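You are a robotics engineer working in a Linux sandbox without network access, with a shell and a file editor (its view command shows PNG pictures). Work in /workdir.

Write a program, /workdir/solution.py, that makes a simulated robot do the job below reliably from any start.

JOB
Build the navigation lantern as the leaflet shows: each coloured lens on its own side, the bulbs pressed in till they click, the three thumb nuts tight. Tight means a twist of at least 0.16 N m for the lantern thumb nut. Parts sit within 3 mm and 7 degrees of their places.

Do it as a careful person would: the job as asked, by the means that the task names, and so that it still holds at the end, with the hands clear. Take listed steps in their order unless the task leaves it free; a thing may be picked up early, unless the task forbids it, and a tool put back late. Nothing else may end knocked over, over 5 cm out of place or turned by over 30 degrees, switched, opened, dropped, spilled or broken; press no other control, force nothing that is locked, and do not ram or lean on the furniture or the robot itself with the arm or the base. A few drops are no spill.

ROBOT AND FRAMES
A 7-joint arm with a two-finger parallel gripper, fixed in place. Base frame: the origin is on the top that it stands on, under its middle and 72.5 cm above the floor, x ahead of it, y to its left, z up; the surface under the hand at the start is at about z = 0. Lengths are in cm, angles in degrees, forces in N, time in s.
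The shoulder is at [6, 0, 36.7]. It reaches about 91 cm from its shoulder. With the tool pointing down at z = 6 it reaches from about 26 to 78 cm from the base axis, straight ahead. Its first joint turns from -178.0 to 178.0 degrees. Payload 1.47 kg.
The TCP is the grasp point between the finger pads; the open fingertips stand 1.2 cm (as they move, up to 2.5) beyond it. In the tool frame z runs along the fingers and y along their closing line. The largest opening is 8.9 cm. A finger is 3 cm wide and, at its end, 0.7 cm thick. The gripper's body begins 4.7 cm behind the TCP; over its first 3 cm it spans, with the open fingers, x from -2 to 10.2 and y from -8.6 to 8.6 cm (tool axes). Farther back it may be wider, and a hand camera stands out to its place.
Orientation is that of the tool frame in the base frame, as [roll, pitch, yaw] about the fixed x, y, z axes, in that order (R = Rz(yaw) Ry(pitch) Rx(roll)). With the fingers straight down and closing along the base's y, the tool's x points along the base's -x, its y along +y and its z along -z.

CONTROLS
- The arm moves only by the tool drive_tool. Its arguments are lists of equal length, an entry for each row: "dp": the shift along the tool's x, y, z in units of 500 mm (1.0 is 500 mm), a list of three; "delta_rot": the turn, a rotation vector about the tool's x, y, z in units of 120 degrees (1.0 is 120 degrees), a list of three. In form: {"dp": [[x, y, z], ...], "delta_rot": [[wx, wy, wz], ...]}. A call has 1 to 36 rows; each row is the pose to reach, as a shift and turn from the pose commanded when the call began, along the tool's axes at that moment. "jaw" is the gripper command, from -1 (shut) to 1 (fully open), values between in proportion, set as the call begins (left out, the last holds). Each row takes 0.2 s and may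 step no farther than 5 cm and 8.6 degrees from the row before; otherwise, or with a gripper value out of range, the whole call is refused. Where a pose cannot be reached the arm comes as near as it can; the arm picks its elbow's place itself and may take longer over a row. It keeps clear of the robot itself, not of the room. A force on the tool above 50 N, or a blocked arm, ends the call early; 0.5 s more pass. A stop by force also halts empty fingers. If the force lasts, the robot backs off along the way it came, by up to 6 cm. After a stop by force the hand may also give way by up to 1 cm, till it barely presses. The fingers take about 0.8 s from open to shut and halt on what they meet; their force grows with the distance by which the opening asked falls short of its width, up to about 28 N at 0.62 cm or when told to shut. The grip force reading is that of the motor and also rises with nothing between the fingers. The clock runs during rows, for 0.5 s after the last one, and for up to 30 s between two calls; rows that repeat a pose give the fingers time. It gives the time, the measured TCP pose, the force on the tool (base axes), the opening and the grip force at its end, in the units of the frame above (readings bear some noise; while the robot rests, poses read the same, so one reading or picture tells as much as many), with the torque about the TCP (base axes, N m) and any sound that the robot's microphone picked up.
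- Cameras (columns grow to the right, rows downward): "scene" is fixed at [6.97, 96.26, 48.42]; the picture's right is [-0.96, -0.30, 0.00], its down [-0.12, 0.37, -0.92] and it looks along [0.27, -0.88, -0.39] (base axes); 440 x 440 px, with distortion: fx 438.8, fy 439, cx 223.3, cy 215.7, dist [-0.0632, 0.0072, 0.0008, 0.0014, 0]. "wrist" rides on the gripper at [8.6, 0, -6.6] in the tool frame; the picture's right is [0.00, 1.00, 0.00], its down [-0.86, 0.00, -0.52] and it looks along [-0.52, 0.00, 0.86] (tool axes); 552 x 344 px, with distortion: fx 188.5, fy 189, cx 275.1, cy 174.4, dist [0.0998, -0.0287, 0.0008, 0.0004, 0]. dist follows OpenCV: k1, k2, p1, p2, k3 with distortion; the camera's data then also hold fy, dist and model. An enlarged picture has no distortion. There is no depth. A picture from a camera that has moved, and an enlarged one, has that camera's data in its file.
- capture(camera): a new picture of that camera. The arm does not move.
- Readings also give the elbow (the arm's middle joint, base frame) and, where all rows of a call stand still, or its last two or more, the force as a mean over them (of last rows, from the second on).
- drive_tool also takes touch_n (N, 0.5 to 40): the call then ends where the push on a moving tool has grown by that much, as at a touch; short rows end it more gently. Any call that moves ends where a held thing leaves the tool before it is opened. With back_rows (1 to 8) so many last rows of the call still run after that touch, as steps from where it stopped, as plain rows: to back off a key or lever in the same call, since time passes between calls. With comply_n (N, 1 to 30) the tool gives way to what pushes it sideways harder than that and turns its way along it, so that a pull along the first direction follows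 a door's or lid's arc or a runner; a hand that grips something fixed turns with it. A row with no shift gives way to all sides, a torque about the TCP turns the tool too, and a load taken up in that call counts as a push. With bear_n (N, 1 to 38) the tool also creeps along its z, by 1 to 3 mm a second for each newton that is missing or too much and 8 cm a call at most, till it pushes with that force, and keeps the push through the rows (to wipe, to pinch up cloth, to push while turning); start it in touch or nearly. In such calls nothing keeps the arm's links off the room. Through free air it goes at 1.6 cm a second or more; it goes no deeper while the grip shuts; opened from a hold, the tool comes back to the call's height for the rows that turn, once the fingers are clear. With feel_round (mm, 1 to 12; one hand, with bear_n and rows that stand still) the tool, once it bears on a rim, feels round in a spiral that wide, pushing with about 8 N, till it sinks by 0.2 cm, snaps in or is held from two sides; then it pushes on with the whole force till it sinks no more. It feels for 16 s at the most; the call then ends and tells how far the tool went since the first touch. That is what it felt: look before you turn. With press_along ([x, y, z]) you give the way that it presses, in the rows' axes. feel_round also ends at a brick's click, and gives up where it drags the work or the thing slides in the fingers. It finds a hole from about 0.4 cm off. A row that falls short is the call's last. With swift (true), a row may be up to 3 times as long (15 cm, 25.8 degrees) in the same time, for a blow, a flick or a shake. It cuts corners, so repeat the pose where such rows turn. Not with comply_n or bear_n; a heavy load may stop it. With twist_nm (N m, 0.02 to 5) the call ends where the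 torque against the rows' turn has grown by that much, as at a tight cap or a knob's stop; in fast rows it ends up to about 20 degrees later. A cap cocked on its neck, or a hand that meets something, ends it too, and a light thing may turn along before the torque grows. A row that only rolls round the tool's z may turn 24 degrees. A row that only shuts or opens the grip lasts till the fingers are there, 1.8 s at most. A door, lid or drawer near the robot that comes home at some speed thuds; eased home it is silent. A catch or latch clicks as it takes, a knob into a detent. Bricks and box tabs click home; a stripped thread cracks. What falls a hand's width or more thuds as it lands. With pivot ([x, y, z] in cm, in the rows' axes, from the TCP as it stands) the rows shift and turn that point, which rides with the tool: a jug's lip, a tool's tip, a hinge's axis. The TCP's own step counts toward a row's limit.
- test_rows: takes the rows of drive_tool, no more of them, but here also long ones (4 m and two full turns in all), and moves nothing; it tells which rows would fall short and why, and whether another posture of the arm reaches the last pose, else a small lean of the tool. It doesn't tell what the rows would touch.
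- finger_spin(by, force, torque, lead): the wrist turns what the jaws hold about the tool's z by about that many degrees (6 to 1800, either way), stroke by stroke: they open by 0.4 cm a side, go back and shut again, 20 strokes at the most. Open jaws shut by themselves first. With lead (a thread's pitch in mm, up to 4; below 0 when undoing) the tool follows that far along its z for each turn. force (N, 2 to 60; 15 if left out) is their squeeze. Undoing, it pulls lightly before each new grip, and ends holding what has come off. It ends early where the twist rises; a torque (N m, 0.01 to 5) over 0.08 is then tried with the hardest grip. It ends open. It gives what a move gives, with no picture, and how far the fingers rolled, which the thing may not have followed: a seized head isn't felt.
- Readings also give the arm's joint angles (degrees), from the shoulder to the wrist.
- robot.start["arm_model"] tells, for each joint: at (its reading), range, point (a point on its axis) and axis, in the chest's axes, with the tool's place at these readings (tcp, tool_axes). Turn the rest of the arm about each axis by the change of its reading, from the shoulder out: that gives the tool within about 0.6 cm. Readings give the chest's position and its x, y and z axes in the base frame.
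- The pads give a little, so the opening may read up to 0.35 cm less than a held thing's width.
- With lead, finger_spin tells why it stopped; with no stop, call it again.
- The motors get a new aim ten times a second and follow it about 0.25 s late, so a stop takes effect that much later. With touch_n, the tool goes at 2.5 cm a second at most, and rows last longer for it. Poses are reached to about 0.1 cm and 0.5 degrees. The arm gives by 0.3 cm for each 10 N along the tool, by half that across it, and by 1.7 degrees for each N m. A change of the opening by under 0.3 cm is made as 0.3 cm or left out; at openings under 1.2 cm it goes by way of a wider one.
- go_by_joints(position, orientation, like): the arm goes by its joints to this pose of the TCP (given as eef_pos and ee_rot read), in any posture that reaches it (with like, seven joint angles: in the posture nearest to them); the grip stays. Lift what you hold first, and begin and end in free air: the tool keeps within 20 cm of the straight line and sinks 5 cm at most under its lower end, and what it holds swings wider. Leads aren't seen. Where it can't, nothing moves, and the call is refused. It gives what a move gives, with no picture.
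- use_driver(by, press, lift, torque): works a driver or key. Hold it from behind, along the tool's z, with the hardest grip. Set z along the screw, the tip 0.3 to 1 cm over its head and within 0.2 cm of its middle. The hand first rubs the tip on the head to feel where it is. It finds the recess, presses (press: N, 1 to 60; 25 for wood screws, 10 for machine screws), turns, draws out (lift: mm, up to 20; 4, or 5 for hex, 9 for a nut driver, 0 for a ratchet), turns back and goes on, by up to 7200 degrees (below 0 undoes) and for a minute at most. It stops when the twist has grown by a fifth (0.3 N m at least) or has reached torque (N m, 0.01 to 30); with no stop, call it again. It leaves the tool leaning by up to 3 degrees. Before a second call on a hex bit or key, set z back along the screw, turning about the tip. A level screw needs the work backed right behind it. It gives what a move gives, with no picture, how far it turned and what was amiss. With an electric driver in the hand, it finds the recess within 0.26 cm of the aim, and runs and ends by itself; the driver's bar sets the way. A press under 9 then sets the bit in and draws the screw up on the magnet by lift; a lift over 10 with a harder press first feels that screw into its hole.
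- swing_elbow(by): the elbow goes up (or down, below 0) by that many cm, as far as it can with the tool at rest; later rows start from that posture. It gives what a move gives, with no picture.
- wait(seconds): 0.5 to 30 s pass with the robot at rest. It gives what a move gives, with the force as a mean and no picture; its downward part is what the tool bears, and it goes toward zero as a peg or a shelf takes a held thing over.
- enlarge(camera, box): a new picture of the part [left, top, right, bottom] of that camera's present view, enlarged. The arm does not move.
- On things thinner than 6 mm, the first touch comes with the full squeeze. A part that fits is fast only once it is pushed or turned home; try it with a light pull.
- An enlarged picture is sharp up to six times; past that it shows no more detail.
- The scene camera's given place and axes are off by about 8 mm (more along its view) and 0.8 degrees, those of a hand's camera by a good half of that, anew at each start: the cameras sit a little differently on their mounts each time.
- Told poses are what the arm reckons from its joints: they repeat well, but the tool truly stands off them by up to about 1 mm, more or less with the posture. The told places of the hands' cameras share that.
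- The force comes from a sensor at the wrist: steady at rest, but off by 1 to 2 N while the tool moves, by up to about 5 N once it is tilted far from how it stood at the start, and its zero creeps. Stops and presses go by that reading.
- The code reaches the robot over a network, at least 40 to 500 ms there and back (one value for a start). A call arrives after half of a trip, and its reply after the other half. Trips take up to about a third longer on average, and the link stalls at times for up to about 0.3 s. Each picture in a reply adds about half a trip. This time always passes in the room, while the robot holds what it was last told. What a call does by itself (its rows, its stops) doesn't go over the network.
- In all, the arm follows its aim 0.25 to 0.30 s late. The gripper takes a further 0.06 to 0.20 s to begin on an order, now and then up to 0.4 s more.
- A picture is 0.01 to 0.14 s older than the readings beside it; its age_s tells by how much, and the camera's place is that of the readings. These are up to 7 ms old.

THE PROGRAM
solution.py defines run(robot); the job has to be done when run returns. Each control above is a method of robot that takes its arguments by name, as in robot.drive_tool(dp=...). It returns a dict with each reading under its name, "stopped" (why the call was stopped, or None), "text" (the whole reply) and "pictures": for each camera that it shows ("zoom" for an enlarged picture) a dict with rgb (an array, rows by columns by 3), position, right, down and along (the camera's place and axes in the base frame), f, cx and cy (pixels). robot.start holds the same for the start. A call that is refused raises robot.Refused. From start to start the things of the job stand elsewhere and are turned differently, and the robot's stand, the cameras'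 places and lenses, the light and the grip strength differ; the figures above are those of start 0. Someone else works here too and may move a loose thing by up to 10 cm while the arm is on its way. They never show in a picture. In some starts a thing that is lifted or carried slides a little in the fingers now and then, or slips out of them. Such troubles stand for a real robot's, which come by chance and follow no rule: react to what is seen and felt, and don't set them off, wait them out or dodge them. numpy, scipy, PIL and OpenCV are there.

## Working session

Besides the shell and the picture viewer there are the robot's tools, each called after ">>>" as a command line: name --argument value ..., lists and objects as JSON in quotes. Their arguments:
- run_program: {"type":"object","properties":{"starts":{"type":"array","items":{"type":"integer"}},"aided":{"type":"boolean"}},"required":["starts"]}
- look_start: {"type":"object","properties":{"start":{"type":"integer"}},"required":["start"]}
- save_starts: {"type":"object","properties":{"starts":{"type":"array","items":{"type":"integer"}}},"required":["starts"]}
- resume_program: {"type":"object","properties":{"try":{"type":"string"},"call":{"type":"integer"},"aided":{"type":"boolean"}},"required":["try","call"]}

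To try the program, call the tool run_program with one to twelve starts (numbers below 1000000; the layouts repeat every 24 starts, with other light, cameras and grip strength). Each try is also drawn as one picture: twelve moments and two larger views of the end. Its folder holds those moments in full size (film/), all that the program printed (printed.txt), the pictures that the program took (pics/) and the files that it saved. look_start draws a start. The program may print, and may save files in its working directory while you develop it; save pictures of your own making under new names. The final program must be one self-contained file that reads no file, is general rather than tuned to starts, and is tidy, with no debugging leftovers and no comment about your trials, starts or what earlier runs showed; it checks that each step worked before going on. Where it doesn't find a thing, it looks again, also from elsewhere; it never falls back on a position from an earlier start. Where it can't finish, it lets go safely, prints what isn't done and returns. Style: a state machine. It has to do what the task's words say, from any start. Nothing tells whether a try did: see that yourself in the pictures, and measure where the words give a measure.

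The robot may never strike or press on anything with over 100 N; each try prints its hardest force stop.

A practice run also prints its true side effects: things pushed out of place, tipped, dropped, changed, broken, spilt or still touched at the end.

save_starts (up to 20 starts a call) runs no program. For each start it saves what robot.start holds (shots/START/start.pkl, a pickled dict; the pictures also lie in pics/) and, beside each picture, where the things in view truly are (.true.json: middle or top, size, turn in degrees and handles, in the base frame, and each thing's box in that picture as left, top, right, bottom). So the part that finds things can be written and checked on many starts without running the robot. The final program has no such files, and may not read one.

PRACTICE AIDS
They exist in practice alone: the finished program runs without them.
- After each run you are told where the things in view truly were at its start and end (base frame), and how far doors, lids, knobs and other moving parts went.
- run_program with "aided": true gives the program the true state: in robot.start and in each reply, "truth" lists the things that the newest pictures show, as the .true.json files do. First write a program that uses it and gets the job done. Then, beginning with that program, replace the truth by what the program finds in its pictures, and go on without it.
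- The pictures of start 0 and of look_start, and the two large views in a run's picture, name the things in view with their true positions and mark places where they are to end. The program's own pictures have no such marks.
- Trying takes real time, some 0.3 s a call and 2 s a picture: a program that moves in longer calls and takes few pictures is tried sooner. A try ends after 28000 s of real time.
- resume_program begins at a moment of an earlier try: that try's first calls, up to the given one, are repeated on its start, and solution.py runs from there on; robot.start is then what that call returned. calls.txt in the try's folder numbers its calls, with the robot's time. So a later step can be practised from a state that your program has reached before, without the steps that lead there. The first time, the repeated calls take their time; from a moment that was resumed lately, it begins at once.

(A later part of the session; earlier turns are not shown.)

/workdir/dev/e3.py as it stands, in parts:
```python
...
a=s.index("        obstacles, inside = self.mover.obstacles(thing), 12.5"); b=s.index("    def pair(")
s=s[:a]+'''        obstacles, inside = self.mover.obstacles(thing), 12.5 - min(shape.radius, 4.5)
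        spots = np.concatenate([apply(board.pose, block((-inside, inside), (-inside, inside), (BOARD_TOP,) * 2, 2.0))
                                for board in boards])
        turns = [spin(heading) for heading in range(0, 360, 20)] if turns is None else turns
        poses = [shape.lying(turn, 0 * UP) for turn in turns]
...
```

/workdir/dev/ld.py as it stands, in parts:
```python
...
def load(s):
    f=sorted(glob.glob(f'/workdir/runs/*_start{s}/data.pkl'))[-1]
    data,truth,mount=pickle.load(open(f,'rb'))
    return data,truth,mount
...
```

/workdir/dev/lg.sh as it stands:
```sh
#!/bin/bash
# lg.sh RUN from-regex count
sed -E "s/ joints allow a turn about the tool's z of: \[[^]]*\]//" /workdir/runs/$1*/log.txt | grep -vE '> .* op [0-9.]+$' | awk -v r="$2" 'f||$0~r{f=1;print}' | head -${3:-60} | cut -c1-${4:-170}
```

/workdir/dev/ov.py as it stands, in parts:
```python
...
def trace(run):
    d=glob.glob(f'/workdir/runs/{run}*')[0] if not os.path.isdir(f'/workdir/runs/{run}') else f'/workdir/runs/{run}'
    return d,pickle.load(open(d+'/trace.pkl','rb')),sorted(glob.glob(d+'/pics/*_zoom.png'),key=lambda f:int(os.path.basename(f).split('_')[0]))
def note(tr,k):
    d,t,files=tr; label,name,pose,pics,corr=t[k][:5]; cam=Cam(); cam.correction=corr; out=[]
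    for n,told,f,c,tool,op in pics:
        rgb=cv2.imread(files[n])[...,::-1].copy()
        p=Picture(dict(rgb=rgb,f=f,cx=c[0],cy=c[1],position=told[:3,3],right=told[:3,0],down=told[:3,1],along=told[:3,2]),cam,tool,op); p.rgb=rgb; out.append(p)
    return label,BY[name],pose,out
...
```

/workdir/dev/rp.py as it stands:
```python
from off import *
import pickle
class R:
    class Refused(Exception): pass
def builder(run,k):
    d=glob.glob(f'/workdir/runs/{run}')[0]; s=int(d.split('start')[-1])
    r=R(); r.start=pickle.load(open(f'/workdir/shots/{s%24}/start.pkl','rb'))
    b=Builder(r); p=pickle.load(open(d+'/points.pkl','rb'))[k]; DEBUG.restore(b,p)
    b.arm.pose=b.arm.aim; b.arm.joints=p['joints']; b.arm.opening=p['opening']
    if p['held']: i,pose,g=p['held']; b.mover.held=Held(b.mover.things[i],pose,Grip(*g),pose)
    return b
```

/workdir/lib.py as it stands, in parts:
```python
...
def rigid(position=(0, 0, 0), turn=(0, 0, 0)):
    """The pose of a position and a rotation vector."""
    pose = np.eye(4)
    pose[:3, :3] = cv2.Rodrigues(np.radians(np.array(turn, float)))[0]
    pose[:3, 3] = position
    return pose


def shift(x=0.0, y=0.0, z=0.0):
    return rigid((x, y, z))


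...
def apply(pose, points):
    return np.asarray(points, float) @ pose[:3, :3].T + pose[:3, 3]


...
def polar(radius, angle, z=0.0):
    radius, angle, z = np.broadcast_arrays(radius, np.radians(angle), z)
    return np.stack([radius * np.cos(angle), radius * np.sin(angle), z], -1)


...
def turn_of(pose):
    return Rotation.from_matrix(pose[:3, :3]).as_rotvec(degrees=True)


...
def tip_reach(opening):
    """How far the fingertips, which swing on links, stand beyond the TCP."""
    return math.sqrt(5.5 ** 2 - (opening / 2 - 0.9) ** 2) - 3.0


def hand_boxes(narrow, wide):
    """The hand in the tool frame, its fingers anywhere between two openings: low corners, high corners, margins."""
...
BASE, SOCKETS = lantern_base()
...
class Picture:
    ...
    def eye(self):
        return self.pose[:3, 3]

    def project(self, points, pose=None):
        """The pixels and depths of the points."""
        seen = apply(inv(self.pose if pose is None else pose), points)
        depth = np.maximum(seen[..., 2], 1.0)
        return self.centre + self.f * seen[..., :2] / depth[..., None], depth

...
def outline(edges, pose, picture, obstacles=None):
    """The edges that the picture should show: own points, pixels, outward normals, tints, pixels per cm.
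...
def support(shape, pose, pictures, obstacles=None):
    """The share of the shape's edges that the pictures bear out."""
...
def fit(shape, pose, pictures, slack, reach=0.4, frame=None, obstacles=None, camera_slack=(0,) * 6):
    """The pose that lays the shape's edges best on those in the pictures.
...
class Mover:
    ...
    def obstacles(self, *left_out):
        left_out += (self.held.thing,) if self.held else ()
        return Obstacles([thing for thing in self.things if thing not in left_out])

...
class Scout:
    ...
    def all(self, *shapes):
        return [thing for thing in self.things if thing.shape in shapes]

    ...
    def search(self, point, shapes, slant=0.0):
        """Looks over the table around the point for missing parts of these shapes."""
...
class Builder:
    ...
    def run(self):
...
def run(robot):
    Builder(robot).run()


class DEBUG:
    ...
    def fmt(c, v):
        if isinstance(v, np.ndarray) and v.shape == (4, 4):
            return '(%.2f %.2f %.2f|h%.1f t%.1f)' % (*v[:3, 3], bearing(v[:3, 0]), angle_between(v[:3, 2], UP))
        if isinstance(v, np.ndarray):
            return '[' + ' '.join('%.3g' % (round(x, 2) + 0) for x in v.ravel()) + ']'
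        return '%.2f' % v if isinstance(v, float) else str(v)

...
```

```bash
cd /workdir; for s in 0 1 9 13 17 20 23; do echo "-- $s"; grep -E '#[0-9]+ (check|inspect|in hand|sight|holes|last look) lantern top' runs/026_start$s/log.txt | cut -c1-110 | tail -n +3 | grep -v 'in hand'; done; for s in 0 1 5 7 8 9 11 13 16 17 20 23; do tail -1 runs/026_start$s/log.txt | cut -c1-20; done | xargs
```

```text
-- 0
989/1690 #256 inspect lantern top (37.56 42.70 1.41|h-50.6 t11.9) 0.66
989/1690 #257 holes lantern top (37.56 42.70 1.41|h-50.6 t11.9) 0.83
1000/1702 #258 last look lantern top (37.54 42.80 1.40|h-50.2 t11.9) 0.61 [-0.02 0.11 0]
1018/1737 #264 check lantern top (32.22 6.95 12.90|h-2.0 t0.4) 0.42 [-0.09 0.1 0.05] 0.20
1023/1745 #265 inspect lantern top (32.22 6.84 12.90|h-0.5 t1.7) 0.38
-- 1
1900/3205 #473 last look lantern top (37.66 11.18 1.57|h-23.0 t0.4) 0.74 [0.03 -0.01 0.02]
1922/3236 #479 check lantern top (38.88 -24.21 12.92|h7.5 t1.0) 0.54 [0.1 0.02 0.06] 0.20
-- 9
1226/1889 #268 inspect lantern top (34.32 51.22 1.54|h51.9 t0.6) 0.64
1226/1889 #269 holes lantern top (34.32 51.22 1.54|h51.9 t0.6) 0.79
1239/1906 #270 last look lantern top (34.24 51.21 1.57|h51.6 t0.2) 0.59 [-0.09 -0.02 0.03]
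1265/1961 #276 check lantern top (38.86 14.68 12.94|h-94.4 t1.0) 0.41 [0.04 0.01 0.07] 0.20
1271/1971 #277 inspect lantern top (38.78 14.66 12.86|h-94.0 t2.5) 0.38
-- 13
1398/2323 #303 inspect lantern top (44.76 20.96 1.04|h-144.5 t8.8) 0.65
1398/2323 #304 holes lantern top (44.76 20.96 1.04|h-144.5 t8.8) 0.94
1405/2330 #305 last look lantern top (44.77 20.98 1.04|h-144.5 t8.5) 0.67 [0.01 0.02 0]
1430/2371 #311 check lantern top (29.54 -14.42 13.03|h-179.8 t1.3) 0.50 [0.05 -0.02 0.12] 0.28
1436/2377 #312 inspect lantern top (29.48 -14.39 12.94|h-179.7 t2.2) 0.41
-- 17
10529/19179 #3624 last look lantern top (30.59 78.07 1.65|h73.7 t4.0) 0.43 [-0.06 -0.2 -0.01]
10552/19220 #3630 check lantern top (29.40 45.46 13.03|h-180.0 t0.7) 0.48 [0.03 -0.05 0.06] 0.15
10556/19225 #3631 inspect lantern top (29.32 45.52 13.03|h179.4 t1.5) 0.22
-- 20
1877/3236 #479 inspect lantern top (31.77 6.37 1.59|h88.5 t0.4) 0.67
1877/3237 #480 holes lantern top (31.77 6.37 1.59|h88.5 t0.4) 0.82
1890/3249 #481 last look lantern top (31.82 6.30 1.62|h88.5 t0.2) 0.78 [0.05 -0.08 0.03]
1911/3271 #484 inspect lantern top (32.60 6.72 1.60|h87.1 t0.2) 0.68
1911/3271 #485 holes lantern top (32.60 6.72 1.60|h87.1 t0.2) 0.86
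1918/3277 #486 inspect lantern top (32.63 6.71 1.60|h87.1 t0.4) 0.68
1918/3277 #487 holes lantern top (32.63 6.71 1.60|h87.1 t0.4) 0.88
1927/3287 #488 last look lantern top (32.65 6.63 1.64|h87.1 t0.2) 0.76 [0.01 -0.08 0.03]
1948/3318 #494 check lantern top (25.60 -28.32 12.98|h175.6 t0.5) 0.55 [0.04 -0.01 0.09] 0.15
-- 23
1108/1932 #267 inspect lantern top (44.07 3.36 1.27|h-61.3 t9.8) 0.64
1108/1932 #268 holes lantern top (44.07 3.36 1.27|h-61.3 t9.8) 0.89
1117/1940 #269 last look lantern top (44.06 3.48 1.28|h-61.6 t9.8) 0.67 [-0.01 0.12 0.01]
1139/1993 #275 check lantern top (29.58 -35.31 12.99|h175.5 t1.0) 0.51 [-0.05 -0.12 0.09] 0.23
1144/2001 #276 inspect lantern top (29.57 -35.20 12.99|h176.1 t1.8) 0.35
1707/2790 checkpoint 2075/3426 checkpoint 3630/6742 checkpoint 495/972 checkpoint 1 714/1597 checkpoint 2285/3129 checkpoint 940/1549 checkpoint 2512/3486 > [19.9 1083/2525 == PICK 5 11587/20614 checkpoi 2062/3458 checkpoint 1951/3038 checkpoint
```

```bash
cd /workdir/dev && python ov.py 026_start0 264 265 && cp ../pics/v.png ../pics/a.png && python ov.py 026_start17 3630r 3631r && python -c "
import cv2,numpy as np
cv2.imwrite('../pics/v.png',np.vstack([cv2.imread('../pics/a.png'),cv2.imread('../pics/v.png')]))"; grep -E 'SETBACK' ../runs/026_start17/log.txt | cut -c1-90 | head -3; grep -E '== ' ../runs/026_start17/log.txt | awk '{print $3,$4}' | uniq -c | awk '{k=$2" "$3; c[k]+=$1} END{for(k in c) if(c[k]>5) print k,c[k]}'
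```

```text
10556/19225 SETBACK the lantern top is not in its seat
10628/19319 SETBACK no sight of a lantern top
10699/19419 SETBACK no sight of a lantern top
CARRY 6 1179
CHOOSE 6 6
RECOVER 12 14
SEAT 6 1151
CHOOSE 12 15
PARK 6 29
PICK 6 6
```

View /workdir/pics/v.png

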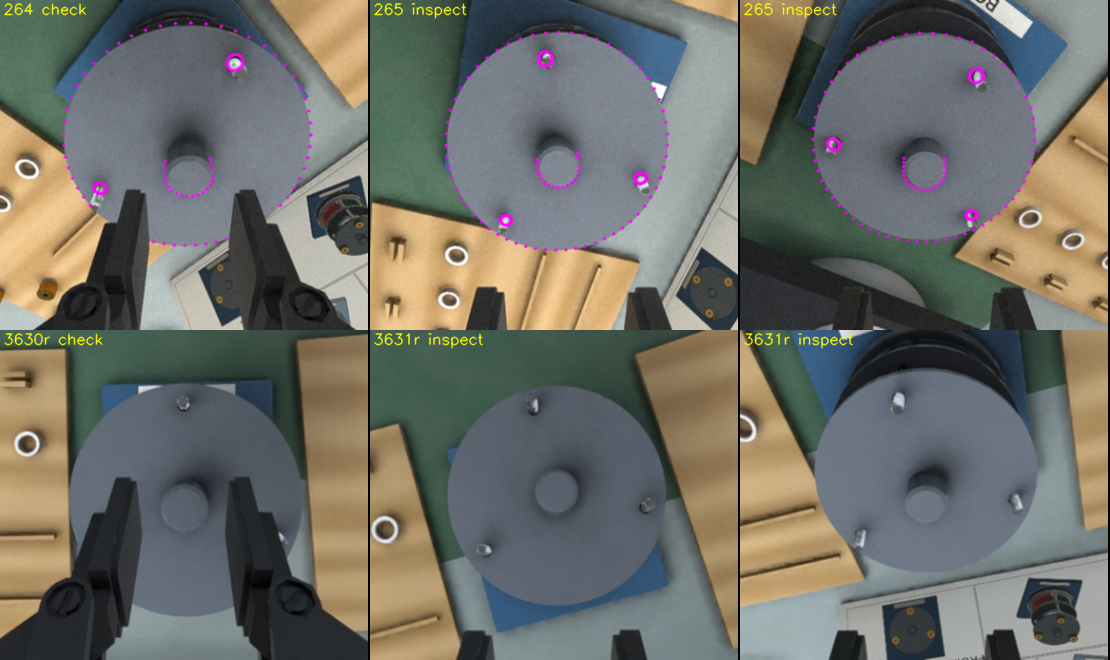

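```bash
cd /workdir && dev/lg.sh 026_start17 '== PICK 6' 34 150 | grep -v '=='; echo; dev/lg.sh 026_start1/ '== PICK 6' 60 150 | grep -vE '==|checkp' | sed -n 1,30p
```

```text
428/730 #89 last look green starboard lens (14.24 75.32 0.90|h3.7 t0.4) 0.69 [-0.01 -0.06 0.02]
432/733 closed 0.65 0.64 lean 9.72
434/737 #90 in hand green starboard lens (14.08 75.50 5.41|h2.5 t4.1) 0.77 0.79 0 [0.11 -0.01 0.22] [1.78 -2.68 1.64]
441/749 #91 in hand green starboard lens (38.75 23.31 5.33|h-81.2 t2.9) 0.77 0.77 0 [0.01 -0.06 0.02] [-1.12 2.65 1.1]
441/753 #92 in hand green starboard lens (38.77 23.33 5.33|h-81.6 t3.0) 0.80 0.80 0 [-0.01 -0.03 -0.01] [-0.33 -0.04 0.36]
445/760 #93 in hand green starboard lens (38.59 23.46 5.42|h-80.2 t0.3) 0.80 0.80 0 [0 -0.03 -0.01] [-0.3 0.07 0.18]
449/765    > [38.8 18.2 6.39] F [1.2 0.2 0.8] op 0.65 stopped: stopped in row 10: the force on the tool changed by stopped in row 10: the force on the
449/765 lower to -0.30 with 3 at -0.32 [1.2 0.2 0.8]
452/768 checkpoint 9
458/777 #94 inspect green starboard lens (38.70 23.50 0.97|h-80.1 t0.4) 0.63
466/790 #95 last look green starboard lens (38.71 23.43 0.95|h-81.2 t0.2) 0.56 [0.03 -0.06 -0.02]
470/793 closed 0.65 0.64 lean 0.18
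471/796 #96 in hand green starboard lens (38.67 23.57 5.45|h-81.1 t0.7) 0.83 0.83 0 [0.04 -0.13 0.04] [0.16 -0.41 -0.02]
481/811 #97 in hand green starboard lens (29.60 45.79 16.63|h124.7 t3.9) 0.66 0.66 0 [0.01 -0.14 -0.04] [0.55 -4.17 -1.04]
481/814 #98 in hand green starboard lens (29.71 45.84 16.59|h125.1 t4.9) 0.70 0.70 0 [0.01 0 -0.02] [-0.37 -1.1 -0.52]
484/820 #99 in hand green starboard lens (29.22 45.43 16.41|h123.0 t0.9) 0.61 0.61 0 [-0.02 0 0] [-0.33 -0.28 0.39]
484/821 #100 sight sockets (29.43 45.50 0.07|h-179.9 t0.0) 0.31 [0.05 -0.01 0] [0 0 0.02]
492/829 lower to 1.30 with 4 at 1.32 [0.3 -0.8 -0.2]
492/830 #101 in hand green starboard lens (29.10 45.35 4.63|h124.7 t4.8) 0.66 0.69 0 [0.16 0.04 0.07] [-1.49 4.46 -0.37]
492/831 #102 in hand green starboard lens (29.11 45.39 4.67|h125.2 t4.6) 0.77 0.77 0 [0.03 0.03 -0.01] [0.05 -0.13 -0.5]
497/840 #103 in hand green starboard lens (29.89 45.66 16.67|h123.6 t6.1) 0.63 0.63 0 [-0.12 -0.03 -0.11] [1.01 -6.02 -0.56]
sed: can't read /workdir/runs/026_start1/*/log.txt: No such file or directory
```

```bash
cd /workdir && cat > dev/ih.py <<'EOF'
import re,sys,glob,numpy as np
for d in sorted(glob.glob(f'/workdir/runs/{sys.argv[1]}*')):
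    cur=None; out=[]
    for l in open(d+'/log.txt'):
        if ' closed ' in l: cur=[]; out.append(cur)
        m=re.search(r'#(\d+) in hand (.*?) \(.*\) ([\d.-]+) ([\d.-]+) (\d+) \[(.*?)\] \[(.*?)\]',l)
        if m and cur is not None and len(cur)<int(sys.argv[2]): cur.append((m[1],m[2],float(m[3]),float(m[4]),int(m[5]),np.array(m[6].split(),float),np.array(m[7].split(),float)))
    for c in out:
        if any(x[4] or abs(x[5]).max()>0.25 or abs(x[6]).max()>3.5 for x in c) and not re.search(sys.argv[3],c[0][1]):
            print(d[-7:],c[0][1][:9],' '.join('#%s %.2f/%.2f[%.1f %.1f %.0f]'%(x[0],x[2],x[3],x[5][0],x[5][2],x[6][1]) for x in c))
EOF
python dev/ih.py 026 6 'xxx' | cut -c1-230
```

```text
_start0 bulb #67 0.78/0.78[-0.0 0.1 5] #68 0.81/0.81[-0.0 0.1 3]
_start0 green sta #130 0.77/0.77[0.0 -0.0 -1] #131 0.59/0.62[-0.1 -0.1 -2] #133 0.74/0.79[-0.0 -0.1 3] #135 0.71/0.80[0.1 -0.1 -0] #137 0.76/0.76[-0.0 -0.1 1]
_start0 red port  #155 0.82/0.82[0.0 -0.0 -1] #156 0.66/0.66[-0.1 -0.1 -1] #158 0.70/0.72[-0.0 -0.0 3] #160 0.69/0.82[0.2 -0.3 -0] #161 0.88/0.88[0.0 -0.0 -0] #162 0.61/0.64[-0.1 -0.0 -2]
_start1 bulb #97 0.84/0.84[0.0 -0.1 -3] #98 0.79/0.81[-0.0 -0.0 -4]
start11 bulb #34 0.78/0.78[0.0 0.0 -0] #35 0.86/0.86[0.0 0.0 -0] #37 0.84/0.84[0.0 0.0 -0] #39 0.84/0.84[-0.0 -0.0 -2] #41 0.85/0.85[-0.0 -0.0 -2] #43 0.85/0.85[-0.1 -0.1 -5]
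start13 bulb #61 0.69/0.83[0.0 0.4 10] #62 0.89/0.90[0.1 0.0 -1]
start13 light scr #81 0.80/0.80[0.0 0.0 -0] #82 0.70/0.70[0.1 0.2 -4] #83 0.73/0.73[0.0 0.0 -0] #84 0.88/0.88[0.0 0.0 0] #86 0.89/0.89[0.0 0.0 0] #88 0.88/0.88[0.0 0.0 0]
start13 green sta #110 0.76/0.76[-0.0 -0.0 -1] #111 0.54/0.54[-0.1 -0.1 -4] #112 0.61/0.61[0.0 0.0 0] #113 0.57/0.57[-0.0 -0.0 -1] #115 0.56/0.59[0.2 0.1 5] #116 0.64/0.65[0.0 -0.0 -0]
start13 green sta #153 0.70/0.70[-0.0 -0.0 -1] #154 0.78/0.78[-0.1 -0.1 -3] #155 0.82/0.82[-0.0 -0.0 -0] #156 0.78/0.78[-0.0 -0.0 1] #158 0.50/0.67[0.4 -0.4 6] #159 0.65/0.67[0.0 0.0 -1]
start13 green sta #163 0.69/0.72[-0.0 -0.0 -1] #164 0.66/0.70[-0.1 -0.1 -3] #165 0.73/0.73[0.0 0.0 -1] #166 0.79/0.83[-0.0 -0.0 -0] #168 0.61/0.79[0.2 -0.1 5] #169 0.86/0.86[-0.0 -0.0 -0]
start13 white ste #190 0.82/0.82[-0.1 -0.1 -0] #191 0.68/0.70[0.1 -0.0 1] #193 0.66/0.75[-0.4 0.1 0] #194 0.81/0.81[0.0 -0.0 0] #195 0.75/0.75[-0.0 -0.0 0] #197 0.79/0.79[-0.0 -0.0 1]
start13 middle de #267 0.83/0.83[0.0 -0.0 -0] #268 0.69/0.70[0.1 0.4 1] #269 0.78/0.78[0.0 0.0 -0] #270 0.79/0.79[-0.0 0.0 -0] #272 0.78/0.78[-0.0 0.0 -0] #274 0.78/0.78[-0.0 0.0 -1]
start13 bulb #289 0.71/0.71[0.1 -0.1 7] #290 0.81/0.81[0.0 0.0 1] #292 0.85/0.85[0.0 -0.0 1]
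start16 bulb #44 0.52/0.80[0.3 0.3 4] #45 0.88/0.89[0.0 0.0 0]
start17 green sta #96 0.83/0.83[0.0 0.0 -0] #97 0.66/0.66[0.0 -0.0 -4] #98 0.70/0.70[0.0 -0.0 -1] #99 0.61/0.61[-0.0 0.0 -0] #101 0.66/0.69[0.2 0.1 4] #102 0.77/0.77[0.0 -0.0 -0]
start17 green sta #488 0.84/0.84[0.1 0.1 0] #489 0.64/0.64[0.0 -0.0 -4] #490 0.68/0.68[0.0 -0.0 -1] #491 0.59/0.59[-0.0 -0.0 -0] #493 0.63/0.65[0.1 0.1 5] #494 0.70/0.70[0.0 0.0 0]
start17 green sta #2774 0.82/0.82[-0.0 0.0 -0] #2775 0.63/0.63[-0.1 -0.1 -4] #2776 0.68/0.68[0.0 -0.0 -0] #2777 0.56/0.61[0.0 0.1 2] #2779 0.65/0.68[0.1 0.1 5] #2780 0.74/0.74[0.0 -0.0 -0]
start17 green sta #3022 0.82/0.82[-0.0 0.0 -1] #3023 0.61/0.64[-0.1 -0.0 -5] #3024 0.68/0.68[-0.0 -0.0 -1] #3025 0.61/0.61[-0.0 0.0 0] #3027 0.68/0.70[0.2 0.1 5] #3028 0.74/0.74[0.0 -0.0 0]
start17 green sta #3482 0.72/0.72[-0.0 0.0 -3] #3483 0.58/0.59[0.1 0.0 0] #3485 0.62/0.65[0.1 0.0 4] #3486 0.70/0.70[0.0 0.0 -0] #3487 0.58/0.60[0.0 -0.0 -4] #3488 0.64/0.64[0.0 -0.0 -1]
start17 lantern t #3625 0.67/0.67[0.0 0.4 0] #3626 0.65/0.65[0.0 0.1 -1] #3628 0.65/0.65[0.0 0.1 -1]
start20 bulb #44 0.77/0.77[-0.2 0.2 4] #45 0.75/0.75[0.1 -0.1 -6] #46 0.79/0.79[0.1 -0.1 -1] #47 0.76/0.76[0.1 -0.1 -0]
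start20 green sta #106 0.77/0.77[0.0 0.0 0] #107 0.58/0.59[0.1 -0.0 -4] #108 0.64/0.64[0.0 -0.0 -2] #109 0.63/0.65[-0.1 -0.1 -3] #110 0.72/0.72[-0.0 -0.0 -1] #111 0.64/0.64[0.1 0.1 2]
start20 green sta #394 0.69/0.69[-0.0 0.0 -1] #395 0.60/0.61[0.1 0.1 -1] #397 0.60/0.72[0.4 -0.3 -1] #398 0.78/0.78[0.0 -0.0 0] #399 0.61/0.63[-0.1 0.0 -0] #401 0.82/0.82[0.0 -0.0 0]
start20 bulb #454 0.68/0.74[-0.0 0.0 -0] #455 0.65/0.72[0.0 -0.0 0]
start23 bulb #249 0.72/0.72[-0.0 0.1 -3] #250 0.66/0.67[-0.0 0.1 -4]
_start5 bulb #38 0.81/0.81[-0.0 0.1 4] #39 0.87/0.87[0.0 0.1 4]
_start5 green sta #112 0.76/0.76[-0.0 0.0 -1] #113 0.66/0.66[0.0 -0.0 -5] #114 0.68/0.68[0.0 -0.0 -1] #115 0.64/0.64[-0.0 -0.0 -0] #117 0.68/0.68[0.0 0.0 4] #118 0.71/0.71[-0.0 -0.0 0]
_start5 green sta #637 0.76/0.76[-0.0 0.0 -0] #638 0.62/0.64[0.0 -0.0 -5] #639 0.69/0.69[0.0 -0.0 -1] #640 0.64/0.64[-0.0 -0.0 -1] #642 0.67/0.70[0.1 0.1 5] #643 0.74/0.74[0.0 -0.0 0]
_start9 bulb #61 0.78/0.79[0.0 0.1 -0] #62 0.74/0.74[-0.1 0.2 0] #64 0.80/0.81[-0.0 0.1 0] #66 0.80/0.80[-0.0 0.1 -2] #68 0.84/0.84[-0.0 0.1 -2] #70 0.84/0.84[-0.1 -0.0 -5]
_start9 red port  #210 0.78/0.78[0.0 0.0 -1] #211 0.59/0.59[0.1 -0.0 -2] #213 0.63/0.70[-0.0 -0.2 0]
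```

```bash
cd /workdir/dev && cat > mo.py <<'EOF'
"""mo.py run:note[r] ... : overlays from several runs, cropped round the shape"""
from ov import *
ims=[]; cache={}
for arg in sys.argv[1:]:
    if ':' in arg: run,arg=arg.split(':')
    tr=cache.get(run) or cache.setdefault(run,trace(run))
    label,shape,pose,pics=note(tr,int(arg.rstrip('rb')))
    for p in pics[:2 if 'b' in arg else 1]:
        px=p.project(apply(pose,shape.cloud))[0] if pose is not None else np.array([[0,0],p.size])
        c=(px.min(0)+px.max(0))/2; h=max(np.ptp(px,axis=0))*0.62+8; k=160/h
        im=cv2.warpAffine(p.rgb,np.float32([[k,0,160-k*c[0]],[0,k,160-k*c[1]]]),(320,320),flags=cv2.INTER_CUBIC)
        if pose is not None and 'r' not in arg:
            for x,y in (outline(shape.edges,pose,p).pixels-c)*k+160: cv2.circle(im,(int(round(x*8)),int(round(y*8))),8,(255,0,255),-1,cv2.LINE_AA,3)
        cv2.putText(im,f'{run[-2:]} {arg} {label}',(3,14),0,0.5,(255,255,0),1,cv2.LINE_AA); ims.append(im)
cols=min(4,len(ims))
while len(ims)%cols: ims.append(0*ims[0])
cv2.imwrite('/workdir/pics/v.png',np.vstack([np.hstack(ims[i:i+cols]) for i in range(0,len(ims),cols)])[...,::-1])
EOF
python mo.py 026_start17:96 97 101 026_start13:158 026_start13:61 268 026_start16:44 026_start0:160
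```

```text
(no output)
```

View /workdir/pics/v.png

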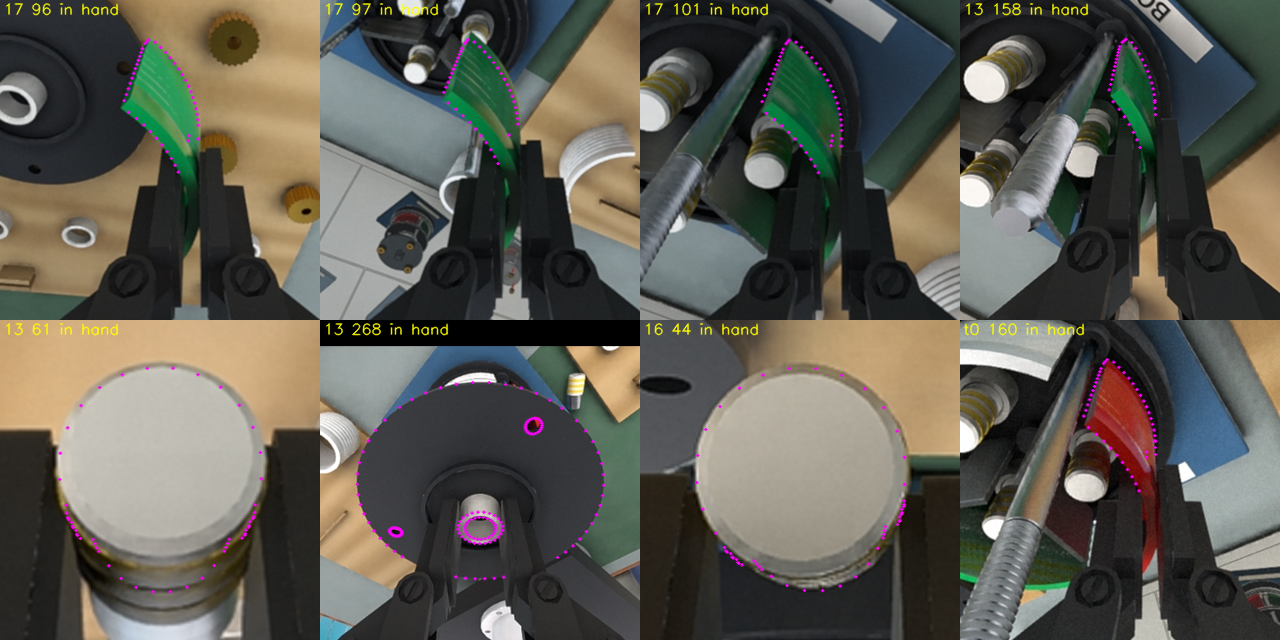

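```bash
cd /workdir && cat > dev/lg.sh <<'EOF'
#!/bin/bash
# lg.sh RUN from-regex count width [drop-regex]
sed -E "s/stopped: stopped in row/row/; s/: the force on the tool changed.*//; s/^([0-9]+)\/[0-9]+/\1/; s/starboard |lantern |light |anchor //" /workdir/runs/$1/log.txt | grep -vE '> .* op [0-9.]+$|checkpoint' | awk -v r="$2" 'f||$0~r{f=1;print}' | grep -vE "${5:-^$}" | head -${3:-60} | cut -c1-${4:-170}
EOF
grep -n -B7 -m2 'SETBACK the green' runs/026_start1/log.txt | cut -d' ' -f2- | cut -c1-140; echo; grep -B14 -A3 -m1 'SETBACK the red' runs/026_start9/log.txt | cut -d' ' -f2- | cut -c1-140; grep -h -B4 'SETBACK the red' runs/026_start{13,23}/log.txt | cut -d' ' -f2- | cut -c1-140 | grep '#'
```

```text
#184 in hand green starboard lens (38.69 -24.28 4.64|h-49.2 t0.2) 0.71 0.73 0 [-0.02 0.01 -0.02] [0.95 1.16 -0.69]
#185 sight sockets (38.73 -24.24 -0.03|h7.3 t0.0) 0.18 [-0.05 0 0] [0 0 0.03]
lower to 1.30 with 4 at 1.30 [-3.4 -1.3 0.2]
#186 in hand green starboard lens (38.85 -24.17 4.63|h-49.7 t0.3) 0.77 0.77 0 [-0.05 0.01 -0.03] [0.87 0.9 -0.15]
#187 sight sockets (38.74 -24.26 -0.03|h7.3 t0.0) 0.18 [-0.04 -0.03 0] [0 0 0.02]
   > [42.6 -27.9 10.1] F [-2.4 -0.2 -0.6] op 0.64 stopped: stopped in row 1: the force on the tool changed by  stopped in row 1: the force o
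lower to 1.00 with 4 at 1.34 [-2.4 -0.2 -0.6]
SETBACK the green starboard lens met something over its seat
--
#205 in hand green starboard lens (38.89 -24.37 4.66|h-48.9 t0.5) 0.72 0.72 0 [-0.01 0 -0.03] [0.98 1.38 -0.56]
#206 sight sockets (38.73 -24.26 -0.03|h7.3 t0.0) 0.20 [-0.05 -0.02 0] [0 0 0.04]
lower to 1.30 with 4 at 1.35 [-1.8 -0.9 -0.2]
#207 in hand green starboard lens (38.70 -24.30 4.71|h-47.5 t0.7) 0.75 0.76 0 [-0.07 -0.01 -0.06] [0.63 0.51 -0.06]
#208 sight sockets (38.69 -24.25 -0.03|h7.3 t0.0) 0.17 [-0.09 -0.01 0] [0 0 0.01]
   > [42.6 -27.9 10.1] F [-1.7 0.1 -0.7] op 0.64 stopped: stopped in row 1: the force on the tool changed by  stopped in row 1: the force on
lower to 1.00 with 4 at 1.33 [-1.7 0.1 -0.7]
SETBACK the green starboard lens met something over its seat

== SEAT 8
#211 in hand red port lens (38.69 14.53 16.58|h-37.0 t1.4) 0.59 0.59 0 [0.06 -0.03 -0.04] [-0.82 -1.69 -1.19]
#212 sight sockets (38.76 14.65 -0.04|h-94.6 t0.0) 0.42 [-0.05 -0.03 0] [0 0 0.08]
lower to 1.30 with 4 at 1.32 [-0.2 0.5 -0.1]
#213 in hand red port lens (39.07 14.83 4.70|h-40.5 t2.0) 0.63 0.70 1 [-0.01 0.02 -0.16] [-1.57 0.18 0.44]
#214 sight sockets (38.79 14.65 -0.04|h-94.7 t0.0) 0.21 [-0.02 -0.02 0] [0 0 0]
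lower to 1.00 with 4 at 1.06 [-0.3 0.4 0]
   > [43 11.4 8.82] F [0 -0.1 1] op 0.64 stopped: stopped in row 3: the force on the tool changed by  stopped in row 3: the force on the too
lower to -0.15 with 3 at 0.15 [0 -0.1 1]
   > [43 11.4 8.82] F [-0.3 -0.1 1] op 0.64 stopped: stopped in row 1: the force on the tool changed by  stopped in row 1: the force on the 
lower to -0.15 with 7 at 0.15 [-0.3 -0.1 1]
== CHECK 8
#215 check red port lens (38.87 14.63 3.41|h-38.7 t2.3) 0.77 [0.06 -0.05 0.05] 0.28
#216 inspect red port lens (38.92 14.49 3.10|h-35.7 t4.3) 0.67
SETBACK the red port lens does not sit right
checkpoint 15
== RECOVER 8
== CHOOSE 8
#259 check red port lens (29.48 -14.50 3.55|h-125.6 t0.6) 0.77 [-0.01 -0.1 0.14] 0.28
#260 inspect red port lens (29.42 -14.53 3.55|h-125.2 t1.1) 0.72
#212 check red port lens (29.50 -35.25 3.43|h-127.0 t2.0) 0.77 [-0.13 -0.06 0.03] 0.26
#213 inspect red port lens (29.55 -35.37 3.19|h-129.7 t3.8) 0.69
#214 inspect red port lens (29.67 -34.94 3.41|h-127.9 t0.9) 0.70
#215 check red port lens (29.64 -35.09 7.84|h-128.9 t177.7) 0.84 [0 0.1 -0.06] 0.23
#216 inspect red port lens (29.61 -35.26 3.59|h-129.6 t1.6) 0.69
```

```bash
cd /workdir/dev && cat > t2.py <<'EOF'
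from rp import *
from ov import trace,note
def boxes(ob,pose,op):
    low,high,m=hand_boxes(op,op); p=apply(inv(pose),ob.cloud); o=np.maximum(low[:,None]-p,p-high[:,None]); d=norm(np.maximum(o,0),axis=2)+np.minimum(o.max(2),0)
    k=np.argsort(d.min(1))[:3]; return [(int(i),d[i].min().round(2),p[d[i].argmin()].round(1).tolist()) for i in k]
if __name__=='__main__':
  for run,n in (('026_start1',186),('026_start13',158),('026_start23',None)):
    P=pickle.load(open(f'/workdir/runs/{run}/points.pkl','rb'))
    k=[i for i,p in enumerate(P) if p['why']=='setback' and p['held'] and len(p['seated'])==6][0]
    b=builder(run,k); print(run,DEBUG.fmt(b.arm.aim),boxes(b.mover.obstacles(),b.arm.aim,0.64), DEBUG.fmt(inv(b.scout.all(BASE)[0].pose)@b.arm.aim@b.mover.held.pose))
EOF
python t2.py; grep -h -B5 -m1 'SETBACK the green' ../runs/026_start{13,23}/log.txt | cut -d' ' -f2- | cut -c1-130; python ov.py 026_start1 184r 186r 207r
```

```text
026_start1 (42.48 -27.96 10.05|h40.1 t169.2) [(10, np.float64(0.44), [2.8, -2.1, -5.6]), (1, np.float64(0.83), [0.2, -1.7, 3.0]), (3, np.float64(1.78), [0.9, -2.1, 2.9])] (0.09 0.06 4.66|h-57.0 t0.3)
026_start13 (26.24 -10.14 9.90|h-148.6 t168.9) [(10, np.float64(0.31), [2.7, -2.4, -5.8]), (1, np.float64(0.79), [0.1, -1.8, 2.9]), (3, np.float64(1.63), [0.7, -2.1, 2.7])] (0.06 0.04 4.66|h-56.6 t0.3)
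026_start23 (27.36 -30.58 10.35|h-151.1 t178.1) [(1, np.float64(0.95), [0.2, -1.5, 3.3]), (10, np.float64(1.36), [-3.8, -2.1, -4.8]), (0, np.float64(2.02), [0.2, -1.5, 3.3])] (0.01 0.18 4.68|h-56.5 t0.7)
lower to 1.30 with 4 at 1.32 [1.4 0.9 0.7]
#147 in hand green starboard lens (29.44 -14.44 4.70|h123.3 t0.4) 0.67 0.67 0 [-0.09 0.01 -0.16] [-0.46 0.08 -1.08]
#148 sight sockets (29.44 -14.39 0.01|h180.0 t0.0) 0.23 [-0.05 0.01 0] [0 0 -0.01]
   > [26.3 -10.2 9.88] F [2.1 0.7 0.8] op 0.64 stopped: stopped in row 1: the force on the tool changed by  stopped in row 1: the 
lower to 1.00 with 4 at 1.25 [2.1 0.7 0.8]
SETBACK the green starboard lens met something over its seat
--
lower to 1.30 with 4 at 1.34 [0.1 0.6 -0.2]
#137 in hand green starboard lens (29.58 -35.39 4.74|h119.3 t0.9) 0.75 0.77 0 [0.04 -0.01 0.01] [0.54 -1.38 -0.21]
#138 sight sockets (29.58 -35.21 0.00|h175.9 t0.0) 0.22 [-0.05 -0.02 0] [0 0 0.01]
   > [27.4 -30.4 10.4] F [-0.1 1.2 0] op 0.63 stopped: stopped in row 1: the force on the tool changed by  stopped in row 1: the f
lower to 1.00 with 4 at 1.31 [-0.1 1.2 0]
SETBACK the green starboard lens met something over its seat
```

View /workdir/pics/v.png

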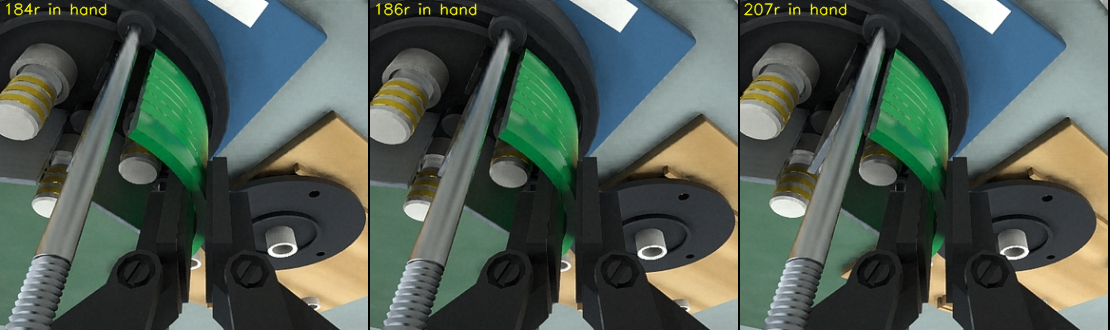

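```bash
cd /workdir/dev && cat > ih2.py <<'EOF'
from ov import *
import re
from multiprocessing import Pool
TIGHT=(0.03,0.06,0.03,0.6,0.3,0.6)
def cases(run):
    tr=trace(run); out=[]; own=None; n=0
    for l in open(tr[0]+'/log.txt'):
        if ' closed ' in l: own=None; n=0
        m=re.search(r'#(\d+) in hand (.*?) \(.*\) ([\d.-]+) ([\d.-]+) (\d+) \[(.*?)\] \[(.*?)\]',l)
        if m and re.search('port|starb|stern|screen',m[2]) and n<5 and len(out)<70:
            k=int(m[1]); label,shape,pose,(p,)=note(tr,k); g=shape.grips[0]; n+=1
            pads=p.tool@shift(z=tip_reach(g.width)-g.depth)
            if own is None: own=inv(rigid(np.array(m[6].split(),float),np.array(m[7].split(),float)))@inv(pads)@pose
            out.append((k,shape,pads,own,p))
    return out
def go(run):
    res=[]
    for k,shape,pads,own,p in cases(run):
        row=[]
        for fake in (np.eye(4),rigid((0,0,-0.2),(0,4,0)),rigid((0,0,-0.35),(0,-5,0))):
            o=fake@own; near=fit(shape,pads@o,[p],TIGHT,0.08,pads); s0=support(shape,near,[p])
            frees=[fit(shape,pads@rigid((0,0,z),(0,a,0))@o,[p],(0.05,0.06,0.12,0.6,2,0.6),0.12,pads) for z in (0.25,0.5) for a in (0,-7,7)]
            sc=[support(shape,f,[p]) for f in frees]; f=frees[int(np.argmax(sc))]; d=inv(pads)@f@inv(o)
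            row+=[s0,max(sc)-s0,d[2,3],turn_of(d)[1]]
        res.append((run[-2:],k,shape.name[:5],row))
    return res
if __name__=='__main__':
    R=sum(Pool(2).map(go,[f'026_start{s}' for s in (0,9,11,13,16,17,20,23)]),[]); pickle.dump(R,open('ih2.pkl','wb'))
    for name in ('green','red p','white','light'):
        A=np.array([r[3] for r in R if r[2]==name]); print(name,len(A))
        for j in range(3): print('  s0',np.percentile(A[:,4*j],[0,10,50,90,100]).round(2),'gain',np.percentile(A[:,4*j+1],[0,10,50,90,100]).round(2),'z',np.percentile(A[:,4*j+2],[10,50,90]).round(2),'rot',np.percentile(A[:,4*j+3],[10,50,90]).round(1))
    print([(r[0],r[1],r[2],np.round(r[3][:4],2).tolist()) for r in R if r[3][1]>0.06][:25])
EOF
OMP_NUM_THREADS=1 python ih2.py
```

```text
green 86
  s0 [0.19 0.26 0.33 0.45 0.77] gain [-0.01  0.    0.02  0.1   0.27] z [-0.01  0.12  0.33] rot [-5.4  0.2  2.1]
  s0 [0.15 0.18 0.26 0.39 0.69] gain [-0.01  0.05  0.12  0.2   0.35] z [0.1  0.23 0.43] rot [-8.3 -4.6 -2. ]
  s0 [0.07 0.22 0.3  0.35 0.5 ] gain [-0.01  0.01  0.08  0.24  0.63] z [0.16 0.37 0.52] rot [-1.1  4.1  6.6]
red p 45
  s0 [0.28 0.36 0.42 0.49 0.56] gain [-0.    0.    0.02  0.06  0.16] z [0.03 0.13 0.29] rot [-0.6  1.5  3.2]
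  s0 [0.23 0.28 0.34 0.47 0.58] gain [0.01 0.06 0.1  0.16 0.22] z [0.1  0.26 0.4 ] rot [-4.9 -2.9 -1.2]
  s0 [0.19 0.27 0.3  0.35 0.43] gain [0.04 0.09 0.13 0.24 0.35] z [0.19 0.36 0.51] rot [4.2 5.8 7.2]
white 25
  s0 [0.33 0.36 0.4  0.44 0.47] gain [-0.02 -0.01  0.    0.01  0.02] z [0.03 0.07 0.19] rot [0.2 0.7 1.3]
  s0 [0.22 0.23 0.28 0.33 0.37] gain [0.06 0.09 0.12 0.18 0.19] z [0.13 0.2  0.29] rot [-4.1 -3.5 -3. ]
  s0 [0.22 0.24 0.26 0.3  0.31] gain [0.11 0.11 0.15 0.18 0.21] z [0.2  0.32 0.4 ] rot [4.7 5.1 5.7]
light 89
  s0 [0.16 0.21 0.38 0.5  0.6 ] gain [-0.02 -0.    0.01  0.05  0.13] z [0.05 0.27 0.5 ] rot [-7.3 -0.8  7.5]
  s0 [0.17 0.2  0.37 0.48 0.55] gain [-0.01  0.01  0.04  0.1   0.19] z [0.12 0.24 0.53] rot [-7.5 -4.7  7. ]
  s0 [0.11 0.14 0.35 0.44 0.49] gain [0.02 0.03 0.06 0.12 0.16] z [0.28 0.45 0.64] rot [-4.2  3.9  6.8]
[('t9', 219, 'red p', [0.5, 0.1, 0.07, 3.08]), ('t9', 222, 'red p', [0.46, 0.16, 0.03, 3.1]), ('t9', 223, 'red p', [0.45, 0.16, 0.03, 3.09]), ('11', 86, 'light', [0.19, 0.07, 0.57, 8.3]), ('13', 76, 'light', [0.32, 0.06, 0.32, -2.91]), ('13', 82, 'light', [0.37, 0.09, 0.34, -4.62]), ('13', 83, 'light', [0.37, 0.08, 0.35, -4.36]), ('13', 84, 'light', [0.43, 0.08, 0.5, -2.53]), ('13', 86, 'light', [0.43, 0.13, 0.34, -4.0]), ('17', 90, 'green', [0.29, 0.17, 0.56, -2.41]), ('17', 91, 'green', [0.22, 0.2, 0.57, 0.2]), ('17', 92, 'green', [0.22, 0.2, 0.63, 0.95]), ('17', 93, 'green', [0.23, 0.19, 0.45, 0.27]), ('17', 97, 'green', [0.29, 0.08, 0.02, -4.83]), ('17', 98, 'green', [0.28, 0.07, 0.01, -5.29]), ('17', 490, 'green', [0.3, 0.06, 0.05, -4.45]), ('17', 2776, 'green', [0.27, 0.06, -0.03, -5.04]), ('17', 3023, 'green', [0.25, 0.09, 0.02, -5.86]), ('17', 3024, 'green', [0.26, 0.09, 0.02, -5.79]), ('17', 3482, 'green', [0.32, 0.07, 0.05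, -3.31]), ('17', 3587, 'red p', [0.4, 0.06, 0.34, 1.87]), ('20', 107, 'green', [0.26, 0.06, 0.21, 0.71]), ('20', 390, 'green', [0.68, 0.23, 0.14, 3.82]), ('20', 391, 'green', [0.6, 0.16, 0.14, 3.58]), ('23', 107, 'light', [0.19, 0.07, 0.52, 7.55])]
```

```bash
cd /workdir/dev && cat > ih3.py <<'EOF'
from ih2 import *
C={k:(shape,pads,own,p) for k,shape,pads,own,p in cases('026_start17')}
ims=[]
for k in (96,97,101):
    shape,pads,own,p=C[k]; pose=pads@own
    px=p.project(apply(pose,[polar(5.4,-47,0),polar(5.4,47,0),polar(5.4,-47,4.5),polar(5.4,47,4.5)]))[0]
    dist=norm(apply(pose,[polar(5.4,-47,2),polar(5.4,47,2)])-p.eye,axis=1); e=int(np.argmin(dist))
    c=px[[e,e+2]].mean(0)+[12,14]; kk=600/norm(px[e]-px[e+2])/2.6
    im=cv2.warpAffine(p.rgb,np.float32([[kk,0,210-kk*c[0]],[0,kk,260-kk*c[1]]]),(420,600),flags=cv2.INTER_CUBIC)
    for x,y in (outline(shape.edges,pose,p).pixels-c)*kk+[210,260]: cv2.circle(im,(int(round(x*8)),int(round(y*8))),10,(255,0,255),-1,cv2.LINE_AA,3)
    ims.append(im)
cv2.imwrite('/workdir/pics/v.png',np.hstack(ims)[...,::-1])
EOF
OMP_NUM_THREADS=1 python ih3.py
```

```text
(no output)
```

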